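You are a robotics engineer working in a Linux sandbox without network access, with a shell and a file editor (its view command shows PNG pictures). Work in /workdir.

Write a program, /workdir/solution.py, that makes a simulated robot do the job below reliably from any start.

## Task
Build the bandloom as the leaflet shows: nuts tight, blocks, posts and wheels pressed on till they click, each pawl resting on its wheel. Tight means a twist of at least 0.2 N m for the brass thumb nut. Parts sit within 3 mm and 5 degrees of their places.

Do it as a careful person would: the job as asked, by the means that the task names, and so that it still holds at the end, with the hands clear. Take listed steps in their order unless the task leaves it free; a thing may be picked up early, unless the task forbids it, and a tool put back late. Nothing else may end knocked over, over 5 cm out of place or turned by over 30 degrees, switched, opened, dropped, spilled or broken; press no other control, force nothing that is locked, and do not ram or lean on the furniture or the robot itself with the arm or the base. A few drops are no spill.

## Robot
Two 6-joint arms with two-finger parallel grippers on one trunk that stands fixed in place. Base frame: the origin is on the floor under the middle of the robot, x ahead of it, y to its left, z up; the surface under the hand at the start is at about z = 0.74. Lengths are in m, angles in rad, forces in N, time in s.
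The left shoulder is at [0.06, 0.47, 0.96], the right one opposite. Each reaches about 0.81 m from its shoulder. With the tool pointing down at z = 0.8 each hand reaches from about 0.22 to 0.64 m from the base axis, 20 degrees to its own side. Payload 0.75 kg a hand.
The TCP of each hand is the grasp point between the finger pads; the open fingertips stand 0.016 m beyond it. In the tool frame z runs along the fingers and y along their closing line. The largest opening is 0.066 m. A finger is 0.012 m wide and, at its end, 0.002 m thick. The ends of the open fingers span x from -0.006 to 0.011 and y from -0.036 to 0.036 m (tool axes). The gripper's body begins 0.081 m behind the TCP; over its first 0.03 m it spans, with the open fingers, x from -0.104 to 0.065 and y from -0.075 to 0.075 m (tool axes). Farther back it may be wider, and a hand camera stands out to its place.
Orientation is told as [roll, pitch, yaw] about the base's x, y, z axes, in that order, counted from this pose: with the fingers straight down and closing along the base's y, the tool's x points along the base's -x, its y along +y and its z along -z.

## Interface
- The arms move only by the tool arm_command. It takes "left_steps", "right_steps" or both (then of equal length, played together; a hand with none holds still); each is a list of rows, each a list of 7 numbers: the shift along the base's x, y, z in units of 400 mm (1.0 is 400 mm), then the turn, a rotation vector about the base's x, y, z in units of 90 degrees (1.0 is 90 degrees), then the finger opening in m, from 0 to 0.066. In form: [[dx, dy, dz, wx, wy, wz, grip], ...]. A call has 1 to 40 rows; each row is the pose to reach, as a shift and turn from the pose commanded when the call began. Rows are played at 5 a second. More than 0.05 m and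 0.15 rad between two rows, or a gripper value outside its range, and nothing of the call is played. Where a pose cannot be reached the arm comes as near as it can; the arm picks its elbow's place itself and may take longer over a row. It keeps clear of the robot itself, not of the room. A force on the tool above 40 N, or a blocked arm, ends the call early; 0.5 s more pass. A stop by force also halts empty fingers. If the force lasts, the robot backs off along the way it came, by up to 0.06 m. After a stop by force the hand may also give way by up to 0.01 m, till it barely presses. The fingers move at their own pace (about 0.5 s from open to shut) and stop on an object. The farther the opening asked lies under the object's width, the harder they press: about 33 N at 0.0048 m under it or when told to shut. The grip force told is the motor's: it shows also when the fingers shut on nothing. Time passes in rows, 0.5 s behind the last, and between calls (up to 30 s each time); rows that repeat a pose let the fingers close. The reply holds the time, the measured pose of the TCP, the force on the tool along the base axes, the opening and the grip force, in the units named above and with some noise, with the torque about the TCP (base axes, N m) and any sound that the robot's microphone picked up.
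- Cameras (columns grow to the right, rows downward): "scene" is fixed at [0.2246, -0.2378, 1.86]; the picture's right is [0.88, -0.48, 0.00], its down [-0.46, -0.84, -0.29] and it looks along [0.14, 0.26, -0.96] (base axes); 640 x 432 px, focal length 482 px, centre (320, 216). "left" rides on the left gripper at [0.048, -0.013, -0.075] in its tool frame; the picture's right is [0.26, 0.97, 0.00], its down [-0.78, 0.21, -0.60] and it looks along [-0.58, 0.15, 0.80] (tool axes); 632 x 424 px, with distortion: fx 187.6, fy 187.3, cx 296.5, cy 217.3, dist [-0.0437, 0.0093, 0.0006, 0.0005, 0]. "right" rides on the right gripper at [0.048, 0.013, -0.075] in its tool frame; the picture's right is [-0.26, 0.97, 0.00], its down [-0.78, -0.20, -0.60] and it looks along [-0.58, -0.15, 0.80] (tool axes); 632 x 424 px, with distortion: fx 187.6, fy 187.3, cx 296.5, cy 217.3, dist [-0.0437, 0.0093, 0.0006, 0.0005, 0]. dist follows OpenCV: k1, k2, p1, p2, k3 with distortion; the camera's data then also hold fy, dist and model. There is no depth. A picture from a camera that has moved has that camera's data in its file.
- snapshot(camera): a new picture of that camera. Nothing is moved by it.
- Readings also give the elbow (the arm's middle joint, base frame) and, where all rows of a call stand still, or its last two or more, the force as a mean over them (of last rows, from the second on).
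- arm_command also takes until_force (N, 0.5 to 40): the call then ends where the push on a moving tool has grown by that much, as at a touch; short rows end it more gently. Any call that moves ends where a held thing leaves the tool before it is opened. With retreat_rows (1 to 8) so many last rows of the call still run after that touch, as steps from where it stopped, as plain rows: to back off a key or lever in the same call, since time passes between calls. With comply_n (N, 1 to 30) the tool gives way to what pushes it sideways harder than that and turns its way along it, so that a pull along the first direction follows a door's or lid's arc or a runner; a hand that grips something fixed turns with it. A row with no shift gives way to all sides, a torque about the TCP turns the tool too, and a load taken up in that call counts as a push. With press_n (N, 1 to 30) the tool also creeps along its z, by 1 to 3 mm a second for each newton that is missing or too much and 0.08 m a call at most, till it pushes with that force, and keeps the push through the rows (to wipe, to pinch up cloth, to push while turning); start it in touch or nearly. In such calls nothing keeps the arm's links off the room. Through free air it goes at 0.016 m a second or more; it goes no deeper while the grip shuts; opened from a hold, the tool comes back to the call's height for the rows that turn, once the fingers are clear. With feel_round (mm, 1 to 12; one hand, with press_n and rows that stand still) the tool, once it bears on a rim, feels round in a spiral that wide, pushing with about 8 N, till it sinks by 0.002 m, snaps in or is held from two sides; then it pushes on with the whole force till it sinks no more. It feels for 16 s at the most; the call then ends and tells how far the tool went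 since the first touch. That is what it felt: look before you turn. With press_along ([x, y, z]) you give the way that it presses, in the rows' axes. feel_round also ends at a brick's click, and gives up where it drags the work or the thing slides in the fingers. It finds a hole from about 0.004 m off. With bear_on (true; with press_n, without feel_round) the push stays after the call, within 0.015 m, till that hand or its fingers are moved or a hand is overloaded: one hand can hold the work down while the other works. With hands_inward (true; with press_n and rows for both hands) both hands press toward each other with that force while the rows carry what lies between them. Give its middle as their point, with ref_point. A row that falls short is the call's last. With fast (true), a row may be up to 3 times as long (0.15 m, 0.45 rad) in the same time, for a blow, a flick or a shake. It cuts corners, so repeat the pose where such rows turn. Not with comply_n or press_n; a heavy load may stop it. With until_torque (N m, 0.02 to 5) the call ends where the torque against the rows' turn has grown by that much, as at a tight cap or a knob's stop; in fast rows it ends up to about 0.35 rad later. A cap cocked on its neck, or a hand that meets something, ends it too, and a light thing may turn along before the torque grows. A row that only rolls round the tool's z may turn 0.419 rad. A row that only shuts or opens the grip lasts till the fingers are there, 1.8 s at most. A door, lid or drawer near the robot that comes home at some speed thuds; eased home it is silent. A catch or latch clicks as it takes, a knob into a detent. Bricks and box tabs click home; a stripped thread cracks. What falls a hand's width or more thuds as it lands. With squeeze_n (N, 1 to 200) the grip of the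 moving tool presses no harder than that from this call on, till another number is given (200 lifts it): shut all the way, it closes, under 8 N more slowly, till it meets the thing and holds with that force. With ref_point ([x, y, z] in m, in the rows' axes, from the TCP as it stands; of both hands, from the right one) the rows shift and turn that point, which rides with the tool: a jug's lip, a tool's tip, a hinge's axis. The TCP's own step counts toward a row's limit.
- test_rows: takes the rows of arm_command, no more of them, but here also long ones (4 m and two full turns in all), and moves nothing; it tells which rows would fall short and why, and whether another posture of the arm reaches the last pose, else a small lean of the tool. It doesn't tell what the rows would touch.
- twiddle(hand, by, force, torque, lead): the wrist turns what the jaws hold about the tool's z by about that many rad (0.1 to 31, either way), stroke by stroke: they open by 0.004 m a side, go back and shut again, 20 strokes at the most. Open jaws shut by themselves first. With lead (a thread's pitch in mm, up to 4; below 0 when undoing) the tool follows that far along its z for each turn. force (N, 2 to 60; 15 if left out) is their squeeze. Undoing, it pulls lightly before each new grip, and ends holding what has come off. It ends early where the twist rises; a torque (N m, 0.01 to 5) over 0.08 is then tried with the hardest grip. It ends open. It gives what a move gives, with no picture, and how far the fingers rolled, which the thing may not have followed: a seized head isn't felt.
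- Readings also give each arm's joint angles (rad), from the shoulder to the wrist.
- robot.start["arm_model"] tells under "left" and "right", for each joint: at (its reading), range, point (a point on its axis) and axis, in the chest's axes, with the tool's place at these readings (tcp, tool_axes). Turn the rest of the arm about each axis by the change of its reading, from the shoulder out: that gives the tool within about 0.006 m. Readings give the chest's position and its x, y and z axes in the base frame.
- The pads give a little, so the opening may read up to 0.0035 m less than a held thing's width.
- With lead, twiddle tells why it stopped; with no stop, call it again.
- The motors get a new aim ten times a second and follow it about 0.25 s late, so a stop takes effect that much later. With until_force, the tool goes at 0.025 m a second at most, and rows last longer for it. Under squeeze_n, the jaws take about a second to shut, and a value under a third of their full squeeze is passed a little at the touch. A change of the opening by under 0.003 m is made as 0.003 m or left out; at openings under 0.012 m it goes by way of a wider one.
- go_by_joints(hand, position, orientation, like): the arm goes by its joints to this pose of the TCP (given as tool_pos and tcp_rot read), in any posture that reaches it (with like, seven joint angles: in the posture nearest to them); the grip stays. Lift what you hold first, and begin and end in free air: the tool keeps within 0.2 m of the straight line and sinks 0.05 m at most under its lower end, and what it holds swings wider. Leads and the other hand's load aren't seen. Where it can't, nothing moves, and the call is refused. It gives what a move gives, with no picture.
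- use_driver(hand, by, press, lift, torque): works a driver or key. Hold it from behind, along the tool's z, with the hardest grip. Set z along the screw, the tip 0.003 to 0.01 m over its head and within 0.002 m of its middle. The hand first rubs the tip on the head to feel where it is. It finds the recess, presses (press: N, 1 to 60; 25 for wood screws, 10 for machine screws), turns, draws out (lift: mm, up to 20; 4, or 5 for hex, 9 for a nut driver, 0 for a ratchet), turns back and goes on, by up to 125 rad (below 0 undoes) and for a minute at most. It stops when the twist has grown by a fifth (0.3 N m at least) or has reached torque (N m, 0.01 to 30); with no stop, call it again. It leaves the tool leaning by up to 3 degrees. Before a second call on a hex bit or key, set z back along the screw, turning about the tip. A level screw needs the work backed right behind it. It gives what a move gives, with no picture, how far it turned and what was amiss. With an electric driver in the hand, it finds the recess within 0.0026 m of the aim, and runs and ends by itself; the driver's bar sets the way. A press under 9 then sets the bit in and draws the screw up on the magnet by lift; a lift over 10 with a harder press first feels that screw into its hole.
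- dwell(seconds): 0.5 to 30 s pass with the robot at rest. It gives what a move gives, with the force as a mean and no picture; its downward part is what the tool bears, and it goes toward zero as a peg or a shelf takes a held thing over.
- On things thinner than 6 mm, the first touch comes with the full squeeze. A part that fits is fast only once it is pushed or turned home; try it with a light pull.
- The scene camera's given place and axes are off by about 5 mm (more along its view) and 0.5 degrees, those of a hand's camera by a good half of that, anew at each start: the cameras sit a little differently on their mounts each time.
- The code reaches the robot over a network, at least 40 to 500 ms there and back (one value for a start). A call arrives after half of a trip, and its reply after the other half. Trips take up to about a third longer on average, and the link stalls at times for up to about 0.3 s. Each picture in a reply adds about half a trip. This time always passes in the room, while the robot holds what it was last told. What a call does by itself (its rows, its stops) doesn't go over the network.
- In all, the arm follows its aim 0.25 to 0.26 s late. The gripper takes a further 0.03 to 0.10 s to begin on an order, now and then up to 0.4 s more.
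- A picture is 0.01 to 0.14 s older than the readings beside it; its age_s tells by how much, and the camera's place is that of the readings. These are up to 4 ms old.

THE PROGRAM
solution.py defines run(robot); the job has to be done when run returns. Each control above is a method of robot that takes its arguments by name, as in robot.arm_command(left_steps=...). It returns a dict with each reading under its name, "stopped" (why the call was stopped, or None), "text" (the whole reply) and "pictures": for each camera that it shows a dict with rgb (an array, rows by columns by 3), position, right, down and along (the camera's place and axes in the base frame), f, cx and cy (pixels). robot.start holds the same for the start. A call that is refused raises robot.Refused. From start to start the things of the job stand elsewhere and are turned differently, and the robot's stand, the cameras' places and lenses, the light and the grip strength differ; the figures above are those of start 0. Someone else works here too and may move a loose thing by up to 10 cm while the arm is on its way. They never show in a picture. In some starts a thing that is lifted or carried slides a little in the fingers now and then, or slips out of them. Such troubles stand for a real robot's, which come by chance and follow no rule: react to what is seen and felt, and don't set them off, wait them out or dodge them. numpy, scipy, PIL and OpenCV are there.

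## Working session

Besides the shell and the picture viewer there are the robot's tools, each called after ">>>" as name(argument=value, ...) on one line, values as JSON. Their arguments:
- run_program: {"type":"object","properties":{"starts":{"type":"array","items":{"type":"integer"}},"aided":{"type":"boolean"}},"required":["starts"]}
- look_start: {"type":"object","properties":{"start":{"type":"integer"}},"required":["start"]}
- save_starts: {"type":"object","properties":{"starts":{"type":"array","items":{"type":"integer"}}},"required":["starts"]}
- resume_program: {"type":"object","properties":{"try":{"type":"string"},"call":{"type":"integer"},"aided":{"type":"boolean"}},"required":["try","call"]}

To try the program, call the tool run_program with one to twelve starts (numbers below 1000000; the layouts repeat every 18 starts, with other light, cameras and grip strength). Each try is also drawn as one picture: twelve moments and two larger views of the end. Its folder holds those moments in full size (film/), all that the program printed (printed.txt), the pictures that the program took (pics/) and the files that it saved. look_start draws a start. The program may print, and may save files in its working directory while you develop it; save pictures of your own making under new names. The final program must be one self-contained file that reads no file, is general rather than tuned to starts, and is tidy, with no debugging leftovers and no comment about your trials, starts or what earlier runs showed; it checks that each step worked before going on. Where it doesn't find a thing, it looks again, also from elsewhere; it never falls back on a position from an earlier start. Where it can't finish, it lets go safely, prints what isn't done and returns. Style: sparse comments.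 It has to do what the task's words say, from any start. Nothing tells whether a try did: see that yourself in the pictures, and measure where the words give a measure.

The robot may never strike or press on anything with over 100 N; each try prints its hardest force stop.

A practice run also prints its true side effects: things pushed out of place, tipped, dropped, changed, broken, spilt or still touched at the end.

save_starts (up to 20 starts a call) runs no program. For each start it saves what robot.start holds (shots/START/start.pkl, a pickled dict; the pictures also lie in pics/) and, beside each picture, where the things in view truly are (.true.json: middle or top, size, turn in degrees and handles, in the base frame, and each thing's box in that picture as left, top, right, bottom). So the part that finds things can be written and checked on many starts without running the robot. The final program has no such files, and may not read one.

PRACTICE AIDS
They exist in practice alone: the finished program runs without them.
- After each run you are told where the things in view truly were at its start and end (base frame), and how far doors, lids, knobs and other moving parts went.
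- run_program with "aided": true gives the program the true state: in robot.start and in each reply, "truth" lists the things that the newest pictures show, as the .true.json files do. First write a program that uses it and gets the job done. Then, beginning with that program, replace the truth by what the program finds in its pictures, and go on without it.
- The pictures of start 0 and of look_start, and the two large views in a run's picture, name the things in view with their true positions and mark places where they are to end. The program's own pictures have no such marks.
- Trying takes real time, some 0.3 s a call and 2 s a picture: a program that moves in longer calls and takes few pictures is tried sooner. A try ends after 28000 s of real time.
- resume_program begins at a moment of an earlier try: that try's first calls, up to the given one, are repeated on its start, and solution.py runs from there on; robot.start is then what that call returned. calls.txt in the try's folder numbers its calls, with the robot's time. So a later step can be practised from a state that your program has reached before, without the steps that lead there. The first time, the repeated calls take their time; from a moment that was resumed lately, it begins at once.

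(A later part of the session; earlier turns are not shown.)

View /workdir/pics/leaflet.png

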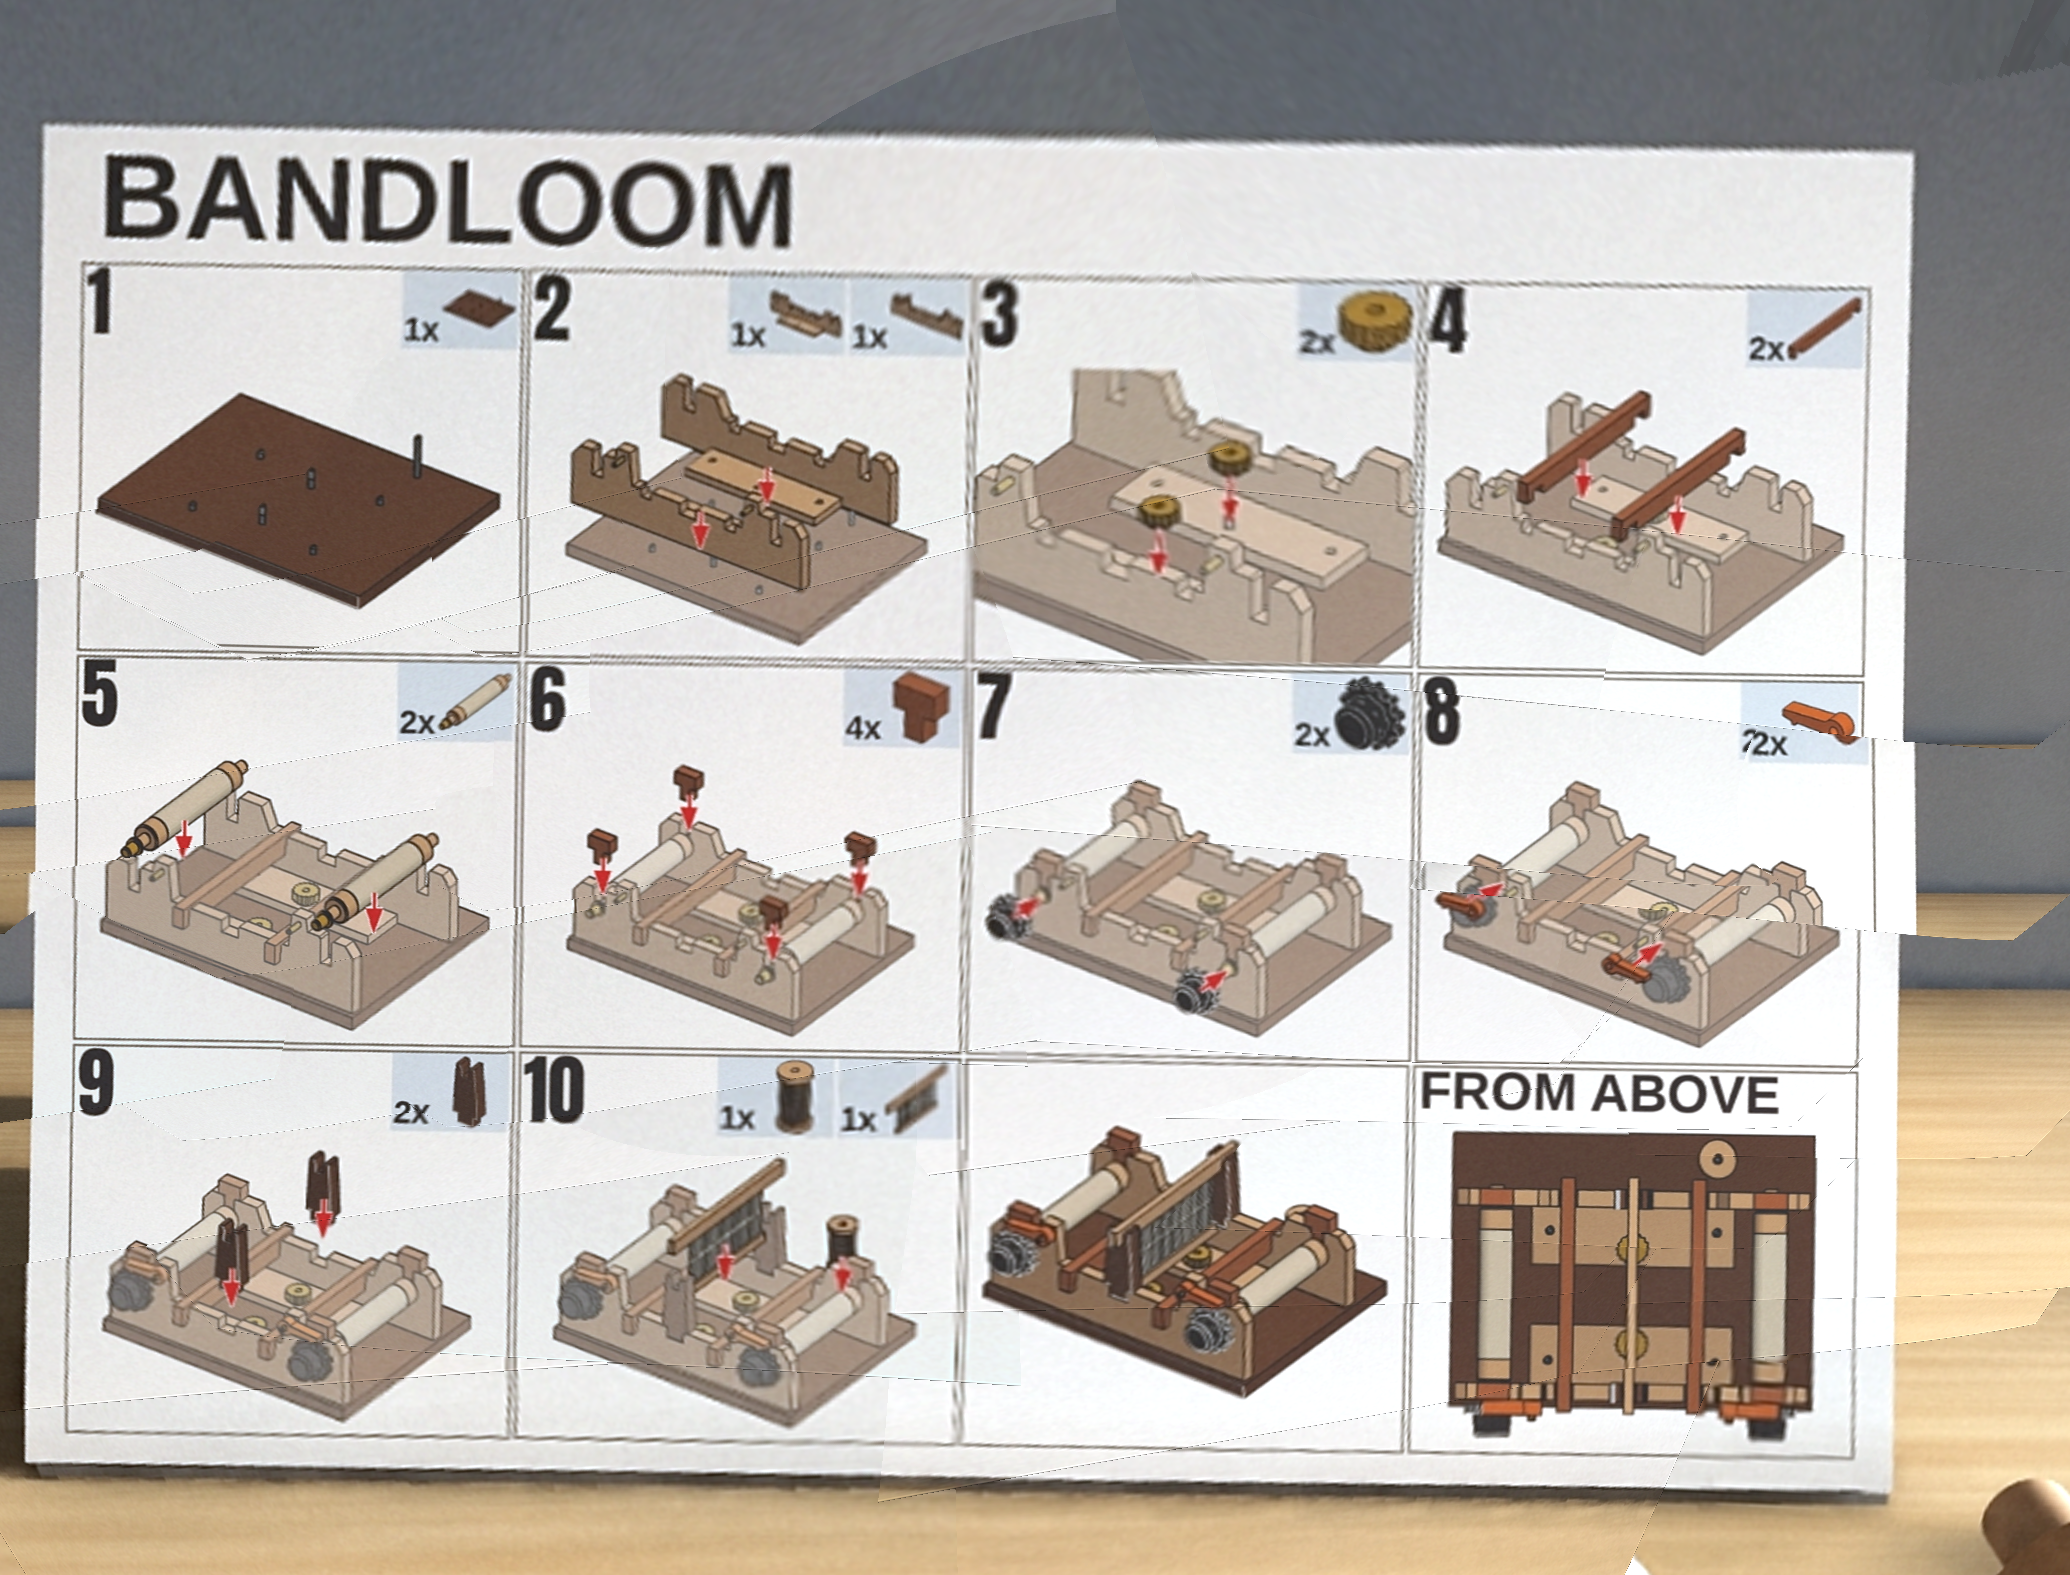

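```bash
cd /workdir; cat src/d_arm.py src/g_room.py src/h_plan.py
```

```text
# ---------------------------------------------------------------- arms

LOW = np.array([-2.2, -1.7, 0.55, -2.3, 0.25, -3.0])
HIGH = np.array([2.2, 1.15, 2.8, 2.3, 2.1, 3.0])
SOFTNESS = np.array([2.7, 2.65, 2.75, 7.0, 7.5, 20.0]) * 1e-3
DOWN = np.diag([-1.0, 1.0, -1.0])
ELBOW, FORE, HAND = np.array([0.06, 0, 0.3]), 0.3, 0.2

# What is calibrated: joint offsets, the arm's foot, the camera's mount, and flex under weight.
SPREAD = np.array([25, 12, 8, 50, 28, 45, 3, 3, 3, 6, 8, 4, 0.6, 0.6, 0.6, 1.5, 2, 1.5, 0, 1, 2.5, 2, 2, 0]) * 1e-3 + 1e-7


def links(q):
    """Poses of the upper arm, the forearm, the wrist and the tool, seen from the shoulder."""
    upper = turn(EZ, q[..., 0]) @ turn(EY, q[..., 1])
    fore = upper @ pose(p=ELBOW) @ turn(EY, q[..., 2])
    wrist = fore @ shift(z=FORE) @ turn(EZ, q[..., 3])
    return upper, fore, wrist, wrist @ turn(EY, q[..., 4]) @ turn(EZ, q[..., 5]) @ shift(z=HAND)


def jacobian(q):
    upper, fore, wrist, tool = (T[..., :3, :] for T in links(q))
    axes = np.stack([upper[..., 1] * 0 + EZ, upper[..., 1], fore[..., 1], fore[..., 2], wrist[..., 1], tool[..., 2]], -2)
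    points = np.stack([T[..., 3] for T in (upper, upper, fore, wrist, wrist, wrist)], -2)
    return np.swapaxes(np.concatenate([np.cross(axes, tool[..., None, :, 3] - points), axes], -1), -1, -2)


def weight_torques(q, load=0.0):
    a, b = q[..., 1], q[..., 1] + q[..., 2]
    c4, s4, c5, s5 = np.cos(q[..., 3]), np.sin(q[..., 3]), np.cos(q[..., 4]), np.sin(q[..., 4])
    hand = 0.7 + 2 * load
    elbow = (3.7 + 3 * load) * np.sin(b) + hand * (np.sin(b) * c5 + np.cos(b) * s5 * c4)
    shoulder = elbow + (21.2 + 10 * load) * (0.06 * np.cos(a) + 0.3 * np.sin(a))
    return np.stack([0 * a, shoulder, elbow, -hand * np.sin(b) * s5 * s4, hand * (np.sin(b) * c5 * c4 + np.cos(b) * s5), 0 * a], -1)


def joints_for(T):
    """The joint angles for tool poses seen from the shoulder; out of reach, the elbow is straight."""
    w = T[..., :3, 3] - HAND * T[..., :3, 2]
    upper, lean = norm(ELBOW), np.arctan2(ELBOW[0], ELBOW[2])
    bend = np.arccos(np.clip(((w * w).sum(-1) - upper ** 2 - FORE ** 2) / (2 * upper * FORE), -1, 1))
    q1 = np.arctan2(w[..., 1], w[..., 0])
    q2 = np.arctan2(np.hypot(w[..., 0], w[..., 1]), w[..., 2]) - np.arctan2(FORE * np.sin(bend), upper + FORE * np.cos(bend)) - lean
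    c1, s1, c, s = (f(a)[..., None] for a in (q1, q2 + bend + lean) for f in (np.cos, np.sin))
    out = c1 * T[..., 0, :3] + s1 * T[..., 1, :3]
    x, y, z = c * out - s * T[..., 2, :3], c1 * T[..., 1, :3] - s1 * T[..., 0, :3], s * out + c * T[..., 2, :3]
    return np.stack([q1, q2, bend + lean, np.arctan2(y[..., 2], x[..., 2]), np.arccos(np.clip(z[..., 2], -1, 1)),
                     np.arctan2(z[..., 1], -z[..., 0])], -1)


def slack(q):
    """How far the joints are from their nearest limit."""
    return np.minimum(q - LOW, HIGH - q).min(-1)


class Arm:
    """One arm. q holds its joint readings, aim the joint angles that it is told to keep."""

    def __init__(self, robot, side):
        self.robot, self.side, self.sign = robot, side, 1 if side == 'left' else -1
        self.senses = np.array([-self.sign, 1, 1, -self.sign, 1, -self.sign])
        model = robot.start['arm_model'][side]
        self.shoulder = np.array(robot.start['chest position']) + model['point'][1]
        self.errors, self.usual = np.zeros((2, len(SPREAD)))
        self.grip, self.bias = WIDEST, np.eye(4)
        self.held, self.hold, self.width, self.load = None, None, 0.0, 0.0
        self.edges = np.zeros((2, 6))
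        self.read(robot.start)
        self.mount = inv(links(self.q)[3]) @ moved(View(robot.start['pictures'][side]).T, -self.shoulder)
        self.aim = self.q + self.lead(self.q, 0)

    def read(self, reply):
        key = self.side + '_'
        q = np.delete(reply[key + 'joint angles'], 2) * self.senses
        told = pose(Rotation.from_euler('xyz', reply[key + 'tcp_rot']).as_matrix() @ DOWN, reply[key + 'tool_pos'] - self.shoulder)
        weights = np.r_[[8.0] * 3, [1.0] * 3]
        A, b = np.r_[jacobian(q) * weights[:, None], np.eye(6)], np.r_[diff(told, links(q)[3]) * weights, np.zeros(6)]
        self.q = q + np.linalg.lstsq(A, b, rcond=None)[0]
        self.gap, self.squeeze = reply[key + 'finger_gap'], reply[key + 'grasp_force']
        self.force = np.array(reply[key + 'contact_force'])
        self.stopped, self.text = reply['stopped'], reply['text']

    def foot(self, errors):
        return self.bias @ pose(expm(errors[9:12]), self.shoulder + errors[6:9])

    def frames(self, q, errors=None):
        e = self.errors if errors is None else errors
        return [self.foot(e) @ T for T in links(q + e[:6] + e[18:] * weight_torques(q, self.load))]

    def tool(self, q=None):
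        return self.frames(self.q if q is None else q)[3]

    def solids(self, q=None):
        upper, fore, _, tool = self.frames(self.q if q is None else q)
        held = [(self.held.shape, tool @ self.hold)] if self.held else []
        return held + hand_solids(tool, self.gap) + [(FOREARM, fore), (UPPER_ARM, upper)]

    def eye(self, errors=None):
        """The camera's pose in the tool's frame."""
        return nudged(self.mount, (self.errors if errors is None else errors)[12:18])

    def camera(self, q, errors=None):
        return self.frames(q, errors)[3] @ self.eye(errors)

    def joints(self, T):
        q = joints_for(inv(self.foot(self.errors)) @ T) - self.errors[:6]
        return q - self.errors[18:] * weight_torques(q, self.load)

    def lead(self, q, way):
        """How far the aim has to lie from q against weight, and against friction when the joints move that way."""
        torque = weight_torques(q, self.load)
        friction = (np.array([5.2, 2.0, 7.3, 2.6, 1.4, 3.8]) + np.array([0, 1.35, 0, 0, 0, 0]) * abs(torque)) * 1e-3
        return -SOFTNESS * torque + way * friction + (self.edges[0] * (1 - way) + self.edges[1] * (1 + way)) / 2

    def play(self, aims, grip=None, **how):
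        """Sends the arm along the aims, one row each."""
        self.grip = self.grip if grip is None else float(np.clip(grip, 0, WIDEST))
        for i in range(0, len(aims), 40):
            part = np.array(aims[i:i + 40])
            rows = diff(links(part)[3], links(self.aim)[3]) / np.r_[[0.4] * 3, [PI / 2] * 3]
            reply = self.robot.arm_command(**{self.side + '_steps': np.c_[rows, np.full(len(rows), self.grip)].tolist()}, **how)
            self.read(reply)
            self.aim = part[-1]
            log('play', self.side, self.aim, self.q, reply)  #dbg
            if self.stopped:
                self.aim = self.q + self.lead(self.q, 0)
                return False
        return True

    def go_by_joints(self, q):
        """Also makes the aim known again after the robot has changed it by itself."""
        aim = q + self.lead(q, 0)
        T = links(aim)[3]
        try:
            self.read(self.robot.go_by_joints(
                hand=self.side, position=(T[:3, 3] + self.shoulder).tolist(), like=np.insert(aim * self.senses, 2, 0).tolist(),
                orientation=Rotation.from_matrix(T[:3, :3] @ DOWN).as_euler('xyz').tolist()))
        except self.robot.Refused:
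            return self.glide([q])
        self.aim = aim
        return True

    def glide(self, path, speed=0.04, rest=True, push=np.zeros(3), **how):
        """Follows joint waypoints, at most `speed` a row, and stops with friction made good; push is a force to end with."""
        q, aims, way = self.q, [], np.zeros(6)
        for goal, speed in zip(path, np.broadcast_to(speed, len(path))):
            probe = links(q + np.linspace(0, 1, 9)[:, None] * (goal - q))[3]
            step = diff(probe[1:], probe[:-1]) * 8
            n = max(np.linalg.norm(step[:, :3], axis=1).max() / speed, np.linalg.norm(step[:, 3:], axis=1).max() / min(0.12, 8 * speed))
            way = np.clip((goal - q) / 0.0006, -1, 1)
            qs = q + np.linspace(0, 1, int(n) + 2)[1:, None] * (goal - q)
            aims += list(qs + self.lead(qs, way))
            aims.append(aims[-1])
            q = goal
        torque = jacobian(q)[:3].T @ push
        if push.any():
            way = np.clip(torque * SOFTNESS / 0.003, -1, 1)
            firm = q + self.lead(q, way) + SOFTNESS * torque
            aims += list(np.linspace(aims[-1], firm, int(norm(push) / 4) + 2)[1:])
        aims += [aims[-1]] * (1 + push.any())
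        if rest:
            aims += list(np.linspace(aims[-1], q + self.lead(q, 0), int(norm(push) / 15) + 2)[1:])
        self.way = way
        log('glide', self.side, self.q, q, way, aims[-1], push, self.load)  #dbg
        return self.play(aims, **how)

    def settle(self, goal, tolerance=0.0008, tries=3):
        """Creeps to joint angles in free air, learning the joints' friction on the way."""
        for _ in range(tries):
            miss = diff(links(goal)[3], links(self.q)[3])
            if norm(miss[:3]) < tolerance and norm(miss[3:]) < 12 * tolerance:
                return True
            self.glide([goal], 0.004)
            self.learn(goal)
        return False

    def learn(self, goal):
        short = np.clip(goal - self.q, -0.01, 0.01)
        self.edges += 0.2 * short * np.clip([0.2 - self.way, 0.2 + self.way], 0.2, 1) * abs(self.way)

    def set_grip(self, gap, **how):
        return self.play([self.aim] * 3, gap, **how)

    def snapshot(self):
        view = View(self.robot.snapshot(camera=self.side)['pictures'][self.side])
        view.arm, view.gap = self, self.gap
        view.q = self.q = joints_for(moved(view.T, -self.shoulder) @ inv(self.mount))
        return self.locate(view)

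    def locate(self, view):
        view.T, view.covered = self.camera(view.q), np.zeros_like(view.covered)
        view.cover([(RAIL, self.tool(view.q))] + hand_solids(self.tool(view.q), view.gap)[1:])
        return view


# ---------------------------------------------------------------- room to move

TRUNK = Shape().block((0.0, 175), (-600, 600), (TABLE / MM, 830)).done()


@functools.cache
def tiles(shape):
    """The shape's surface points sorted into small patches: where each begins, its middle and its radius."""
    P = shape.skin(0.003 if shape.radius < 0.17 else 0.006 if shape.radius < 0.21 else 0.02).astype(np.float32)
    which = np.unique(np.floor(P / max(0.03, shape.radius / 5)), axis=0, return_inverse=True)[1].ravel()
    P, first = P[np.argsort(which)], np.cumsum(np.r_[0, np.bincount(which)])
    lo, hi = np.minimum.reduceat(P, first[:-1]), np.maximum.reduceat(P, first[:-1])
    return P, first, (lo + hi) / 2, np.linalg.norm(hi - lo, axis=1) / 2


class Room:
    """The table, the things on it and any other solids, as obstacles; nothing is to go below the floor."""

    def __init__(self, things, solids=(), floor=TABLE):
        self.things, self.floor, self.patches = things, floor, []
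        solids = [t.solid for t in things if t.kind is not SHEET] + list(solids) + [(TRUNK, np.eye(4))]
        for shape, T in solids:
            P, first = apply(np.float32(T), tiles(shape)[0]), tiles(shape)[1].tolist()
            self.patches += [P[i:j] for i, j in zip(first, first[1:])]
        self.middles = np.concatenate([apply(T, tiles(shape)[2]) for shape, T in solids])
        self.radii = np.concatenate([tiles(shape)[3] for shape, _ in solids])

    def clearance(self, solids, cap=0.02, ground=True):
        """The least distance of the (shape, pose) pairs from the obstacles, if it is under the cap."""
        for shape, T in solids:
            P = apply(T, shape.corners)
            if ground and P[:, 2].min() < self.floor + 0.03 + cap:
                cap = min(cap, (P[:, 2] - level_at(self.things, P).clip(self.floor)).min())
            M = (self.middles - T[:3, 3]) @ T[:3, :3]
            near = np.flatnonzero(np.maximum(shape.lo - M, M - shape.hi).max(1) < self.radii + cap)
            near = near[shape.distance(M[near]) < self.radii[near] + cap] if len(near) > 4 else near
            if len(near) and cap > 0:
                cap = min(cap, float(shape.distance((np.concatenate([self.patches[i] for i in near]) - T[:3, 3]) @ T[:3, :3]).min()))
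        return cap


def lowest(solids):
    return min(apply(T, shape.corners)[:, 2].min() for shape, T in solids)


def raised(arm, q, height):
    """Joint angles near q with the hand and what it holds at least so high."""
    T = arm.tool(q)
    rise = max(0.0, height - lowest(arm.solids(q)))
    inward = unit((arm.shoulder - T[:3, 3]) * (1, 1, 0))
    options = arm.joints(moved(T, rise * EZ + np.arange(12)[:, None] * 0.01 * inward))
    options = options[(slack(options) > 0) & (abs(options - q).max(1) < 1.2)]
    return options[0] if len(options) else q - 2.2 * rise * np.eye(6)[1]


def route(arm, goal, room, margin=0.015):
    """Joint waypoints to the goal that keep clear of the room and carry nothing beyond the table's edge, or None."""
    def clear(a, b):
        move = abs(b - a) @ (0.6, 0.6, 0.5, 0.15, 0.25, 0.15)
        for s in np.random.default_rng(0).permutation(np.linspace(0, 1, int(move / 0.02) + 2)):
            q = a + s * (b - a)
            solids, here = arm.solids(q), arm.tool(q)[:3, 3]
            need = min([margin] + [c + 0.25 * norm(here - p) for c, p in ends])
            if room.clearance(solids[:-1], need) < need or (arm.held and here[0] < edge):
                return False
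        return True

    ends = [(room.clearance(arm.solids(q)[:-1]), arm.tool(q)[:3, 3]) for q in (arm.q, goal)]
    if ends[1][0] < 0 or slack(goal) < 0:
        return None
    ends = [(min(c, 0.7 * c) - 0.001, p) for c, p in ends]
    edge = min([room.things[0].T[0, 3] - 0.19] + [p[0] - 0.04 for _, p in ends])
    rng = np.random.default_rng(1)
    for attempt in range(60):
        height = (0, 0.8, 0.84, 0.88, 0.92)[attempt] if attempt < 5 else rng.uniform(0.8, 0.96)
        a, b = (raised(arm, q, height) for q in (arm.q, goal))
        middle = [raised(arm, (a + (b - a) * s + rng.normal(0, 0.005 * attempt * (attempt > 4), 6)).clip(LOW, HIGH), height) for s in (0.33, 0.67)]
        path = [arm.q, a] + middle * (attempt > 0) + [b, goal]
        if all(clear(u, v) for u, v in zip(path, path[1:])):
            while len(path) > 2:
                cut = next((i for i in range(1, len(path) - 1) if norm(path[i] - path[i - 1]) < 1e-6 or clear(path[i - 1], path[i + 1])), None)
                if cut is None:
                    break
                del path[cut]
            return path[1:]
    return None


# ---------------------------------------------------------------- planning grasps

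TIP = np.array([3.9, 0, 15.8]) * MM
BITES = {0.002: 0.5, 0.005: 0.1, 0.009: 0.0}
SPARE, BACK = 0.005, 0.035
WEDGE = Shape().solid(np.concatenate([FINGERS[0].hulls[0] / MM + (0, y, 0) for y in (0, SPARE / MM)])).done()
WEDGE_EDGES = np.concatenate([np.linspace(a, b, 10) for a, b in (((9, 0, 16), (17, 5, -27)), ((-1, 0, 16), (-16, 4, -27)),
                                                                 ((9, 7, 16), (17, 25, -27)), ((-1, 7, 16), (-16, 23, -27)))]) * MM
PALM_POINTS = np.float32(np.r_[grid((-25, 28), (-75, -35, 35, 75), [-70]), grid((-118, -70), (-24, 24), [-88]), grid([67], (-25, 25), [-70])] * MM)
MEETINGS = [(np.array([0.37 + x, -0.07 + y, z]), expm(w)) for z in (0.87, 0.91, 0.95)
            for x, y, w in ((0, 0, (0, 0, 0)), (0, -0.04, (0.3, 0, 0)), (0, 0, (0, -0.4, 0)), (0, 0, (0, 0.4, 0)), (0, 0, (-0.3, 0, 0)),
                            (0, 0, (0, 0, 0.4)), (0, 0, (0, 0, -0.4)))]


class Goal:
    """Where a part belongs in the base's frame, the way it goes in and how deep, and how hard it is pressed."""

    def __init__(self, kind, T, depth, way=-EZ, press=6):
        self.kind, self.T, self.depth, self.way, self.press = kind, T, depth * MM, way, press
        self.thing = None

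    def station(self, planner, base, room):
        way = base.T[:3, :3] @ self.way
        station = Station(planner, self.poses(base), room, -way * (self.depth + 0.006), way, {NUT: 100, BLOCK: 3, POST: 3}.get(self.kind, 0.6))
        station.cost[..., planner.widths < 0.02] += np.inf if self.kind is NUT else 0
        return station

    def poses(self, base):
        """The poses in which the part may be let go: a pawl raised, the bobbin half way down its spindle."""
        turns = turn(EZ, np.radians([45, 30, 60, 72])) if self.kind is PAWL else self.kind.same
        return base.T @ self.T @ at_mm(z=22 * (self.kind is BOBBIN)) @ turns


def goals():
    across, ends, sides = turn(EZ, PI / 2), (-1, 1), (1, -1)
    return [[Goal(PLAIN, at_mm(0, MID + 82) @ turn(EZ, PI), 21), Goal(EARED, at_mm(0, MID - 82), 21)],
            [Goal(NUT, at_mm(0, MID + 40 * s, 16.6), 11.2) for s in sides],
            [Goal(BRACE, at_mm(55 * e, MID, 30) @ across, 20) for e in ends],
            [Goal(BEAM, at_mm(115 * e, MID, 51) @ UPRIGHT, 30) for e in ends],
            [Goal(BLOCK, at_mm(115 * e, MID + 82 * s, 74.8), 17.3, press=30) for s in sides for e in ends],
            [Goal(WHEEL, at_mm(115 * e, MID - 92.5, 51) @ UPRIGHT, 14.6, EY, 30) for e in ends],
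            [Goal(PAWL, at_mm(82 * e, MID - 96.5, 79.5) @ UPRIGHT @ turn(EY, PI * (e < 0)), 16.5, EY) for e in ends],
            [Goal(POST, at_mm(0, MID + 82 * s, 49.8), 11.7, press=30) for s in sides],
            [Goal(BOBBIN, at_mm(70, 95.6, 27.5), 24), Goal(HEDDLE, at_mm(0, MID, 99.2) @ across, 14)]]


@functools.cache
def grasps(kind):
    """Tool poses in the part's frame, one for each set that its symmetry makes alike, with their widths and costs."""
    rows, skin, tip = [], kind.shape.skin(0.003), TIP * (0.2 if kind is NUT else 0.8, 1, 1)
    for (p, axis, width), (bite, cost) in itertools.product(kind.pinches, BITES.items()):
        poses = (pose(swing(EY, axis), p) @ turn(EY, np.arange(24) * PI / 12)[:, None] @ HALF_TURN @ pose(p=bite * EZ - tip)).reshape(-1, 4, 4)
        lever = norm(np.cross(kind.centre - p, axis))
        for G in poses:
            P = apply(inv(G), skin)
            P[:, 1] = abs(P[:, 1])
            if PALM.distance(P[::4]).min() > 0.01 and FINGERS[0].distance(P - (width / 2 + 0.002) * EY).min() > 0.0008:
                rows.append((G, width, cost + 150 * kind.mass * lever))
    G, widths, costs = map(np.array, zip(*rows))
    copies = np.unique((kind.same[:, None] @ G).reshape(-1, 16).round(4) + 0.0, axis=0, return_inverse=True)[1].reshape(-1, len(G))
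    keep = np.sort(np.unique(copies.min(0), return_index=True)[1])
    return G[keep], widths[keep], costs[keep]


def tightness(gap):
    return np.where(gap > 0.001, 0.3 * (0.004 / np.clip(gap, 0.001, 0.01)) ** 2 - 0.048, np.inf)


def awkwardness(q):
    """A cost for joints near their limits."""
    room = slack(q)
    return np.where(room > 0.02, 0.03 / np.clip(room, 0.02, 0.3) - 0.1, np.inf)


class Station:
    """What each arm's grasps cost for a part at any of some poses; `entry` leads out of its place.

    The costs are first guessed, and raised by a check for collisions when a plan relies on them.
    """

    def __init__(self, planner, poses, room, entry, way=-EZ, strictness=0.4, skews=(0,)):
        self.planner, self.room, self.entry = planner, room, entry
        self.poses, skews = np.tile(poses, (len(skews), 1, 1)), np.repeat(skews, len(poses))
        self.tools = self.poses[:, None] @ planner.grasps @ (pose(p=TIP) @ turn(EX, skews) @ pose(p=-TIP))[:, None]
        self.cost, self.checked = np.full((2,) + self.tools.shape[:2], np.inf), set()
        s, g = np.nonzero(self.tools[..., 2, 2] < -0.2)
        T = self.tools[s, g]
        tips = WEDGE_EDGES[::10] + planner.widths[g, None, None] / 2 * EY
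        tips = apply(T, np.concatenate([tips, tips * (1, -1, 1)], 1))
        height = (tips[..., 2] - level_at(room.things, tips)).min(1)
        cost = np.where(height > 0.0005, 0.0003 / height.clip(0.0005, 0.003) - 0.1, np.inf) + strictness * angle(T[:, :3, 2], way) ** 2
        cost += 8 * abs(skews[s])
        for a, arm in enumerate(planner.arms):
            q = arm.joints(np.array([T, moved(T, entry), T @ shift(z=-BACK)]))
            self.cost[a, s, g] = cost + awkwardness(q).max(0) + np.where(abs(q - q[0]).max((0, 2)) < 1, 0, np.inf)

    def best(self, a, g):
        """The poses of the part and of the tool."""
        s = np.argmin(self.cost[a, :, g])
        return self.poses[s], self.tools[s, g]

    def confirm(self, a, g):
        s = np.argmin(self.cost[a, :, g])
        if (a, s, g) in self.checked:
            return True
        T, arm, width = self.tools[s, g], self.planner.arms[a], self.planner.widths[g]
        hand = hand_solids(T, width + 2 * SPARE)
        gap = self.room.clearance(hand[1:] + hand_solids(moved(T, self.entry * 0.7), width)[1:], 0.01, False)
        gap = min(gap, self.room.clearance(hand[:1] + [(FOREARM, arm.frames(arm.joints(T))[1])], 0.015) - 0.005) if gap > 0 else gap
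        self.cost[a, s, g] += tightness(gap)
        self.checked.add((a, s, g))
        return False


class Planner:
    """Finds chains of grasps that bring a part from one station to another, passing it from hand to hand on the way.

    If the part is held, that grasp is added as the last one.
    """

    def __init__(self, arms, kind, room):
        self.arms, self.kind, self.room = arms, kind, room
        self.grasps, self.widths, self.own = grasps(kind)
        self.holding = np.full((2, len(self.own) + 1), np.inf)
        for a, arm in enumerate(arms):
            if arm.held:
                self.grasps, self.widths, self.own = np.r_[self.grasps, [inv(arm.hold)]], np.r_[self.widths, arm.width], np.r_[self.own, 0]
                self.holding[a, -1] = 0
        self.copies = kind.same[::1 + kind.round]
        facing = self.grasps[:, :3, 2] @ np.swapaxes((self.copies[:, None] @ self.grasps)[..., :3, 2], 1, 2)
        self.passes, self.which, self.meetings = np.float32(self.passing(facing).min(0)), {}, {}

    @staticmethod
    def passing(facing):
        """The least cost of a handover, from the cosine of the angle between the hands."""
        return np.where((facing < 0.7) & (facing > -0.9), 2 + 0.5 * (facing + 0.3) ** 2, np.inf)

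    def check_fingers(self, g):
        """Raises the costs of handovers from this grasp by how near the fingers come."""
        T = np.float32(inv(self.grasps[g]) @ self.copies[:, None] @ self.grasps)
        cost = self.passing(T[..., 2, 2])
        s, h = np.nonzero(np.isfinite(cost) & (T[..., 2, 2] > -0.15))
        cost[s, h] += tightness(PALM.distance(apply(T[s, h], PALM_POINTS).reshape(-1, 3)).reshape(len(s), -1).min(1, initial=1) - 0.011)
        s, h = np.nonzero(cost < np.inf)
        P = np.float32(WEDGE_EDGES + self.widths[h, None, None] / 2 * EY)
        P = apply(T[s, h], np.concatenate([P, P * np.float32([1, -1, 1])], 1))
        P[..., 1] = abs(P[..., 1]) - self.widths[g] / 2
        cost[s, h] += 2 * tightness(WEDGE.distance(P.reshape(-1, 3)).reshape(P.shape[:2]).min(1, initial=1) - 0.001)
        self.passes[g] = self.passes[:, g] = np.maximum(self.passes[g], cost.min(0))
        self.which[g] = cost.argmin(0)

    def meeting(self, a, g, h):
        """A pose of the part in which arm a can pass it on, and the other hand's pose in the part's frame; or None."""
        tools = [self.grasps[g], self.copies[self.which[g][h]] @ self.grasps[h]]
        solids = [s for G, i in zip(tools, (g, h)) for s in hand_solids(G, self.widths[i] + 2 * SPARE)]
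        if PALM.distance(apply(inv(tools[0]) @ tools[1], PALM.skin(0.012))).min() < 0.012:
            return None
        up, left = -unit(tools[0][:3, 2] + tools[1][:3, 2]), unit(tools[1][:3, 2] - tools[0][:3, 2]) * self.arms[a].sign
        frame = inv(pose(np.array([np.cross(left, up), left, up]).T, self.kind.centre))
        for p, R in MEETINGS:
            T = pose(R, p) @ frame
            if (all(slack(self.arms[i].joints(T @ G @ shift(z=-d))) > 0.1 for i, G in zip((a, 1 - a), tools) for d in (0, BACK))
                    and self.room.clearance([(shape, T @ U) for shape, U in solids + [(self.kind.shape, np.eye(4))]], 0.03) >= 0.03):
                return T, tools[1]
        return None

    def confirm(self, a, g, h):
        if g not in self.which:
            return self.check_fingers(g)
        if (a, g, h) not in self.meetings:
            self.meetings[a, g, h] = self.meeting(a, g, h)
        if not self.meetings[a, g, h]:
            self.passes[g, h] = np.inf
        return self.meetings[a, g, h]

    def chain(self, start, end, limit=12):
        """The cost and the (arm, grasp) links of the cheapest chain; without a start it begins with the grasp that holds."""
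        for _ in range(3000):
            first, ahead = start.cost.min(1) if start else self.holding, [np.float32(end.cost.min(1) + self.own)]
            while len(ahead) < 4 and min(limit, (first + ahead).min()) > first.min() + ahead[0].min() + 2 * len(ahead):
                ahead.append((self.passes + ahead[-1][::-1, None]).min(2) + np.float32(self.own))
            total = first + ahead
            n, a, g = best_of(-total)
            if not total[n, a, g] < limit:
                break
            links = [(a, g)]
            for rest in ahead[:n][::-1]:
                links.append((1 - a, np.argmin(self.passes[g] + rest[1 - a])))
                a, g = links[-1]
            if all([not start or start.confirm(*links[0]), end.confirm(a, g)]) and all(self.confirm(*p, q[1]) for p, q in zip(links, links[1:])):
                return total.min(), links
        return np.inf, []
```

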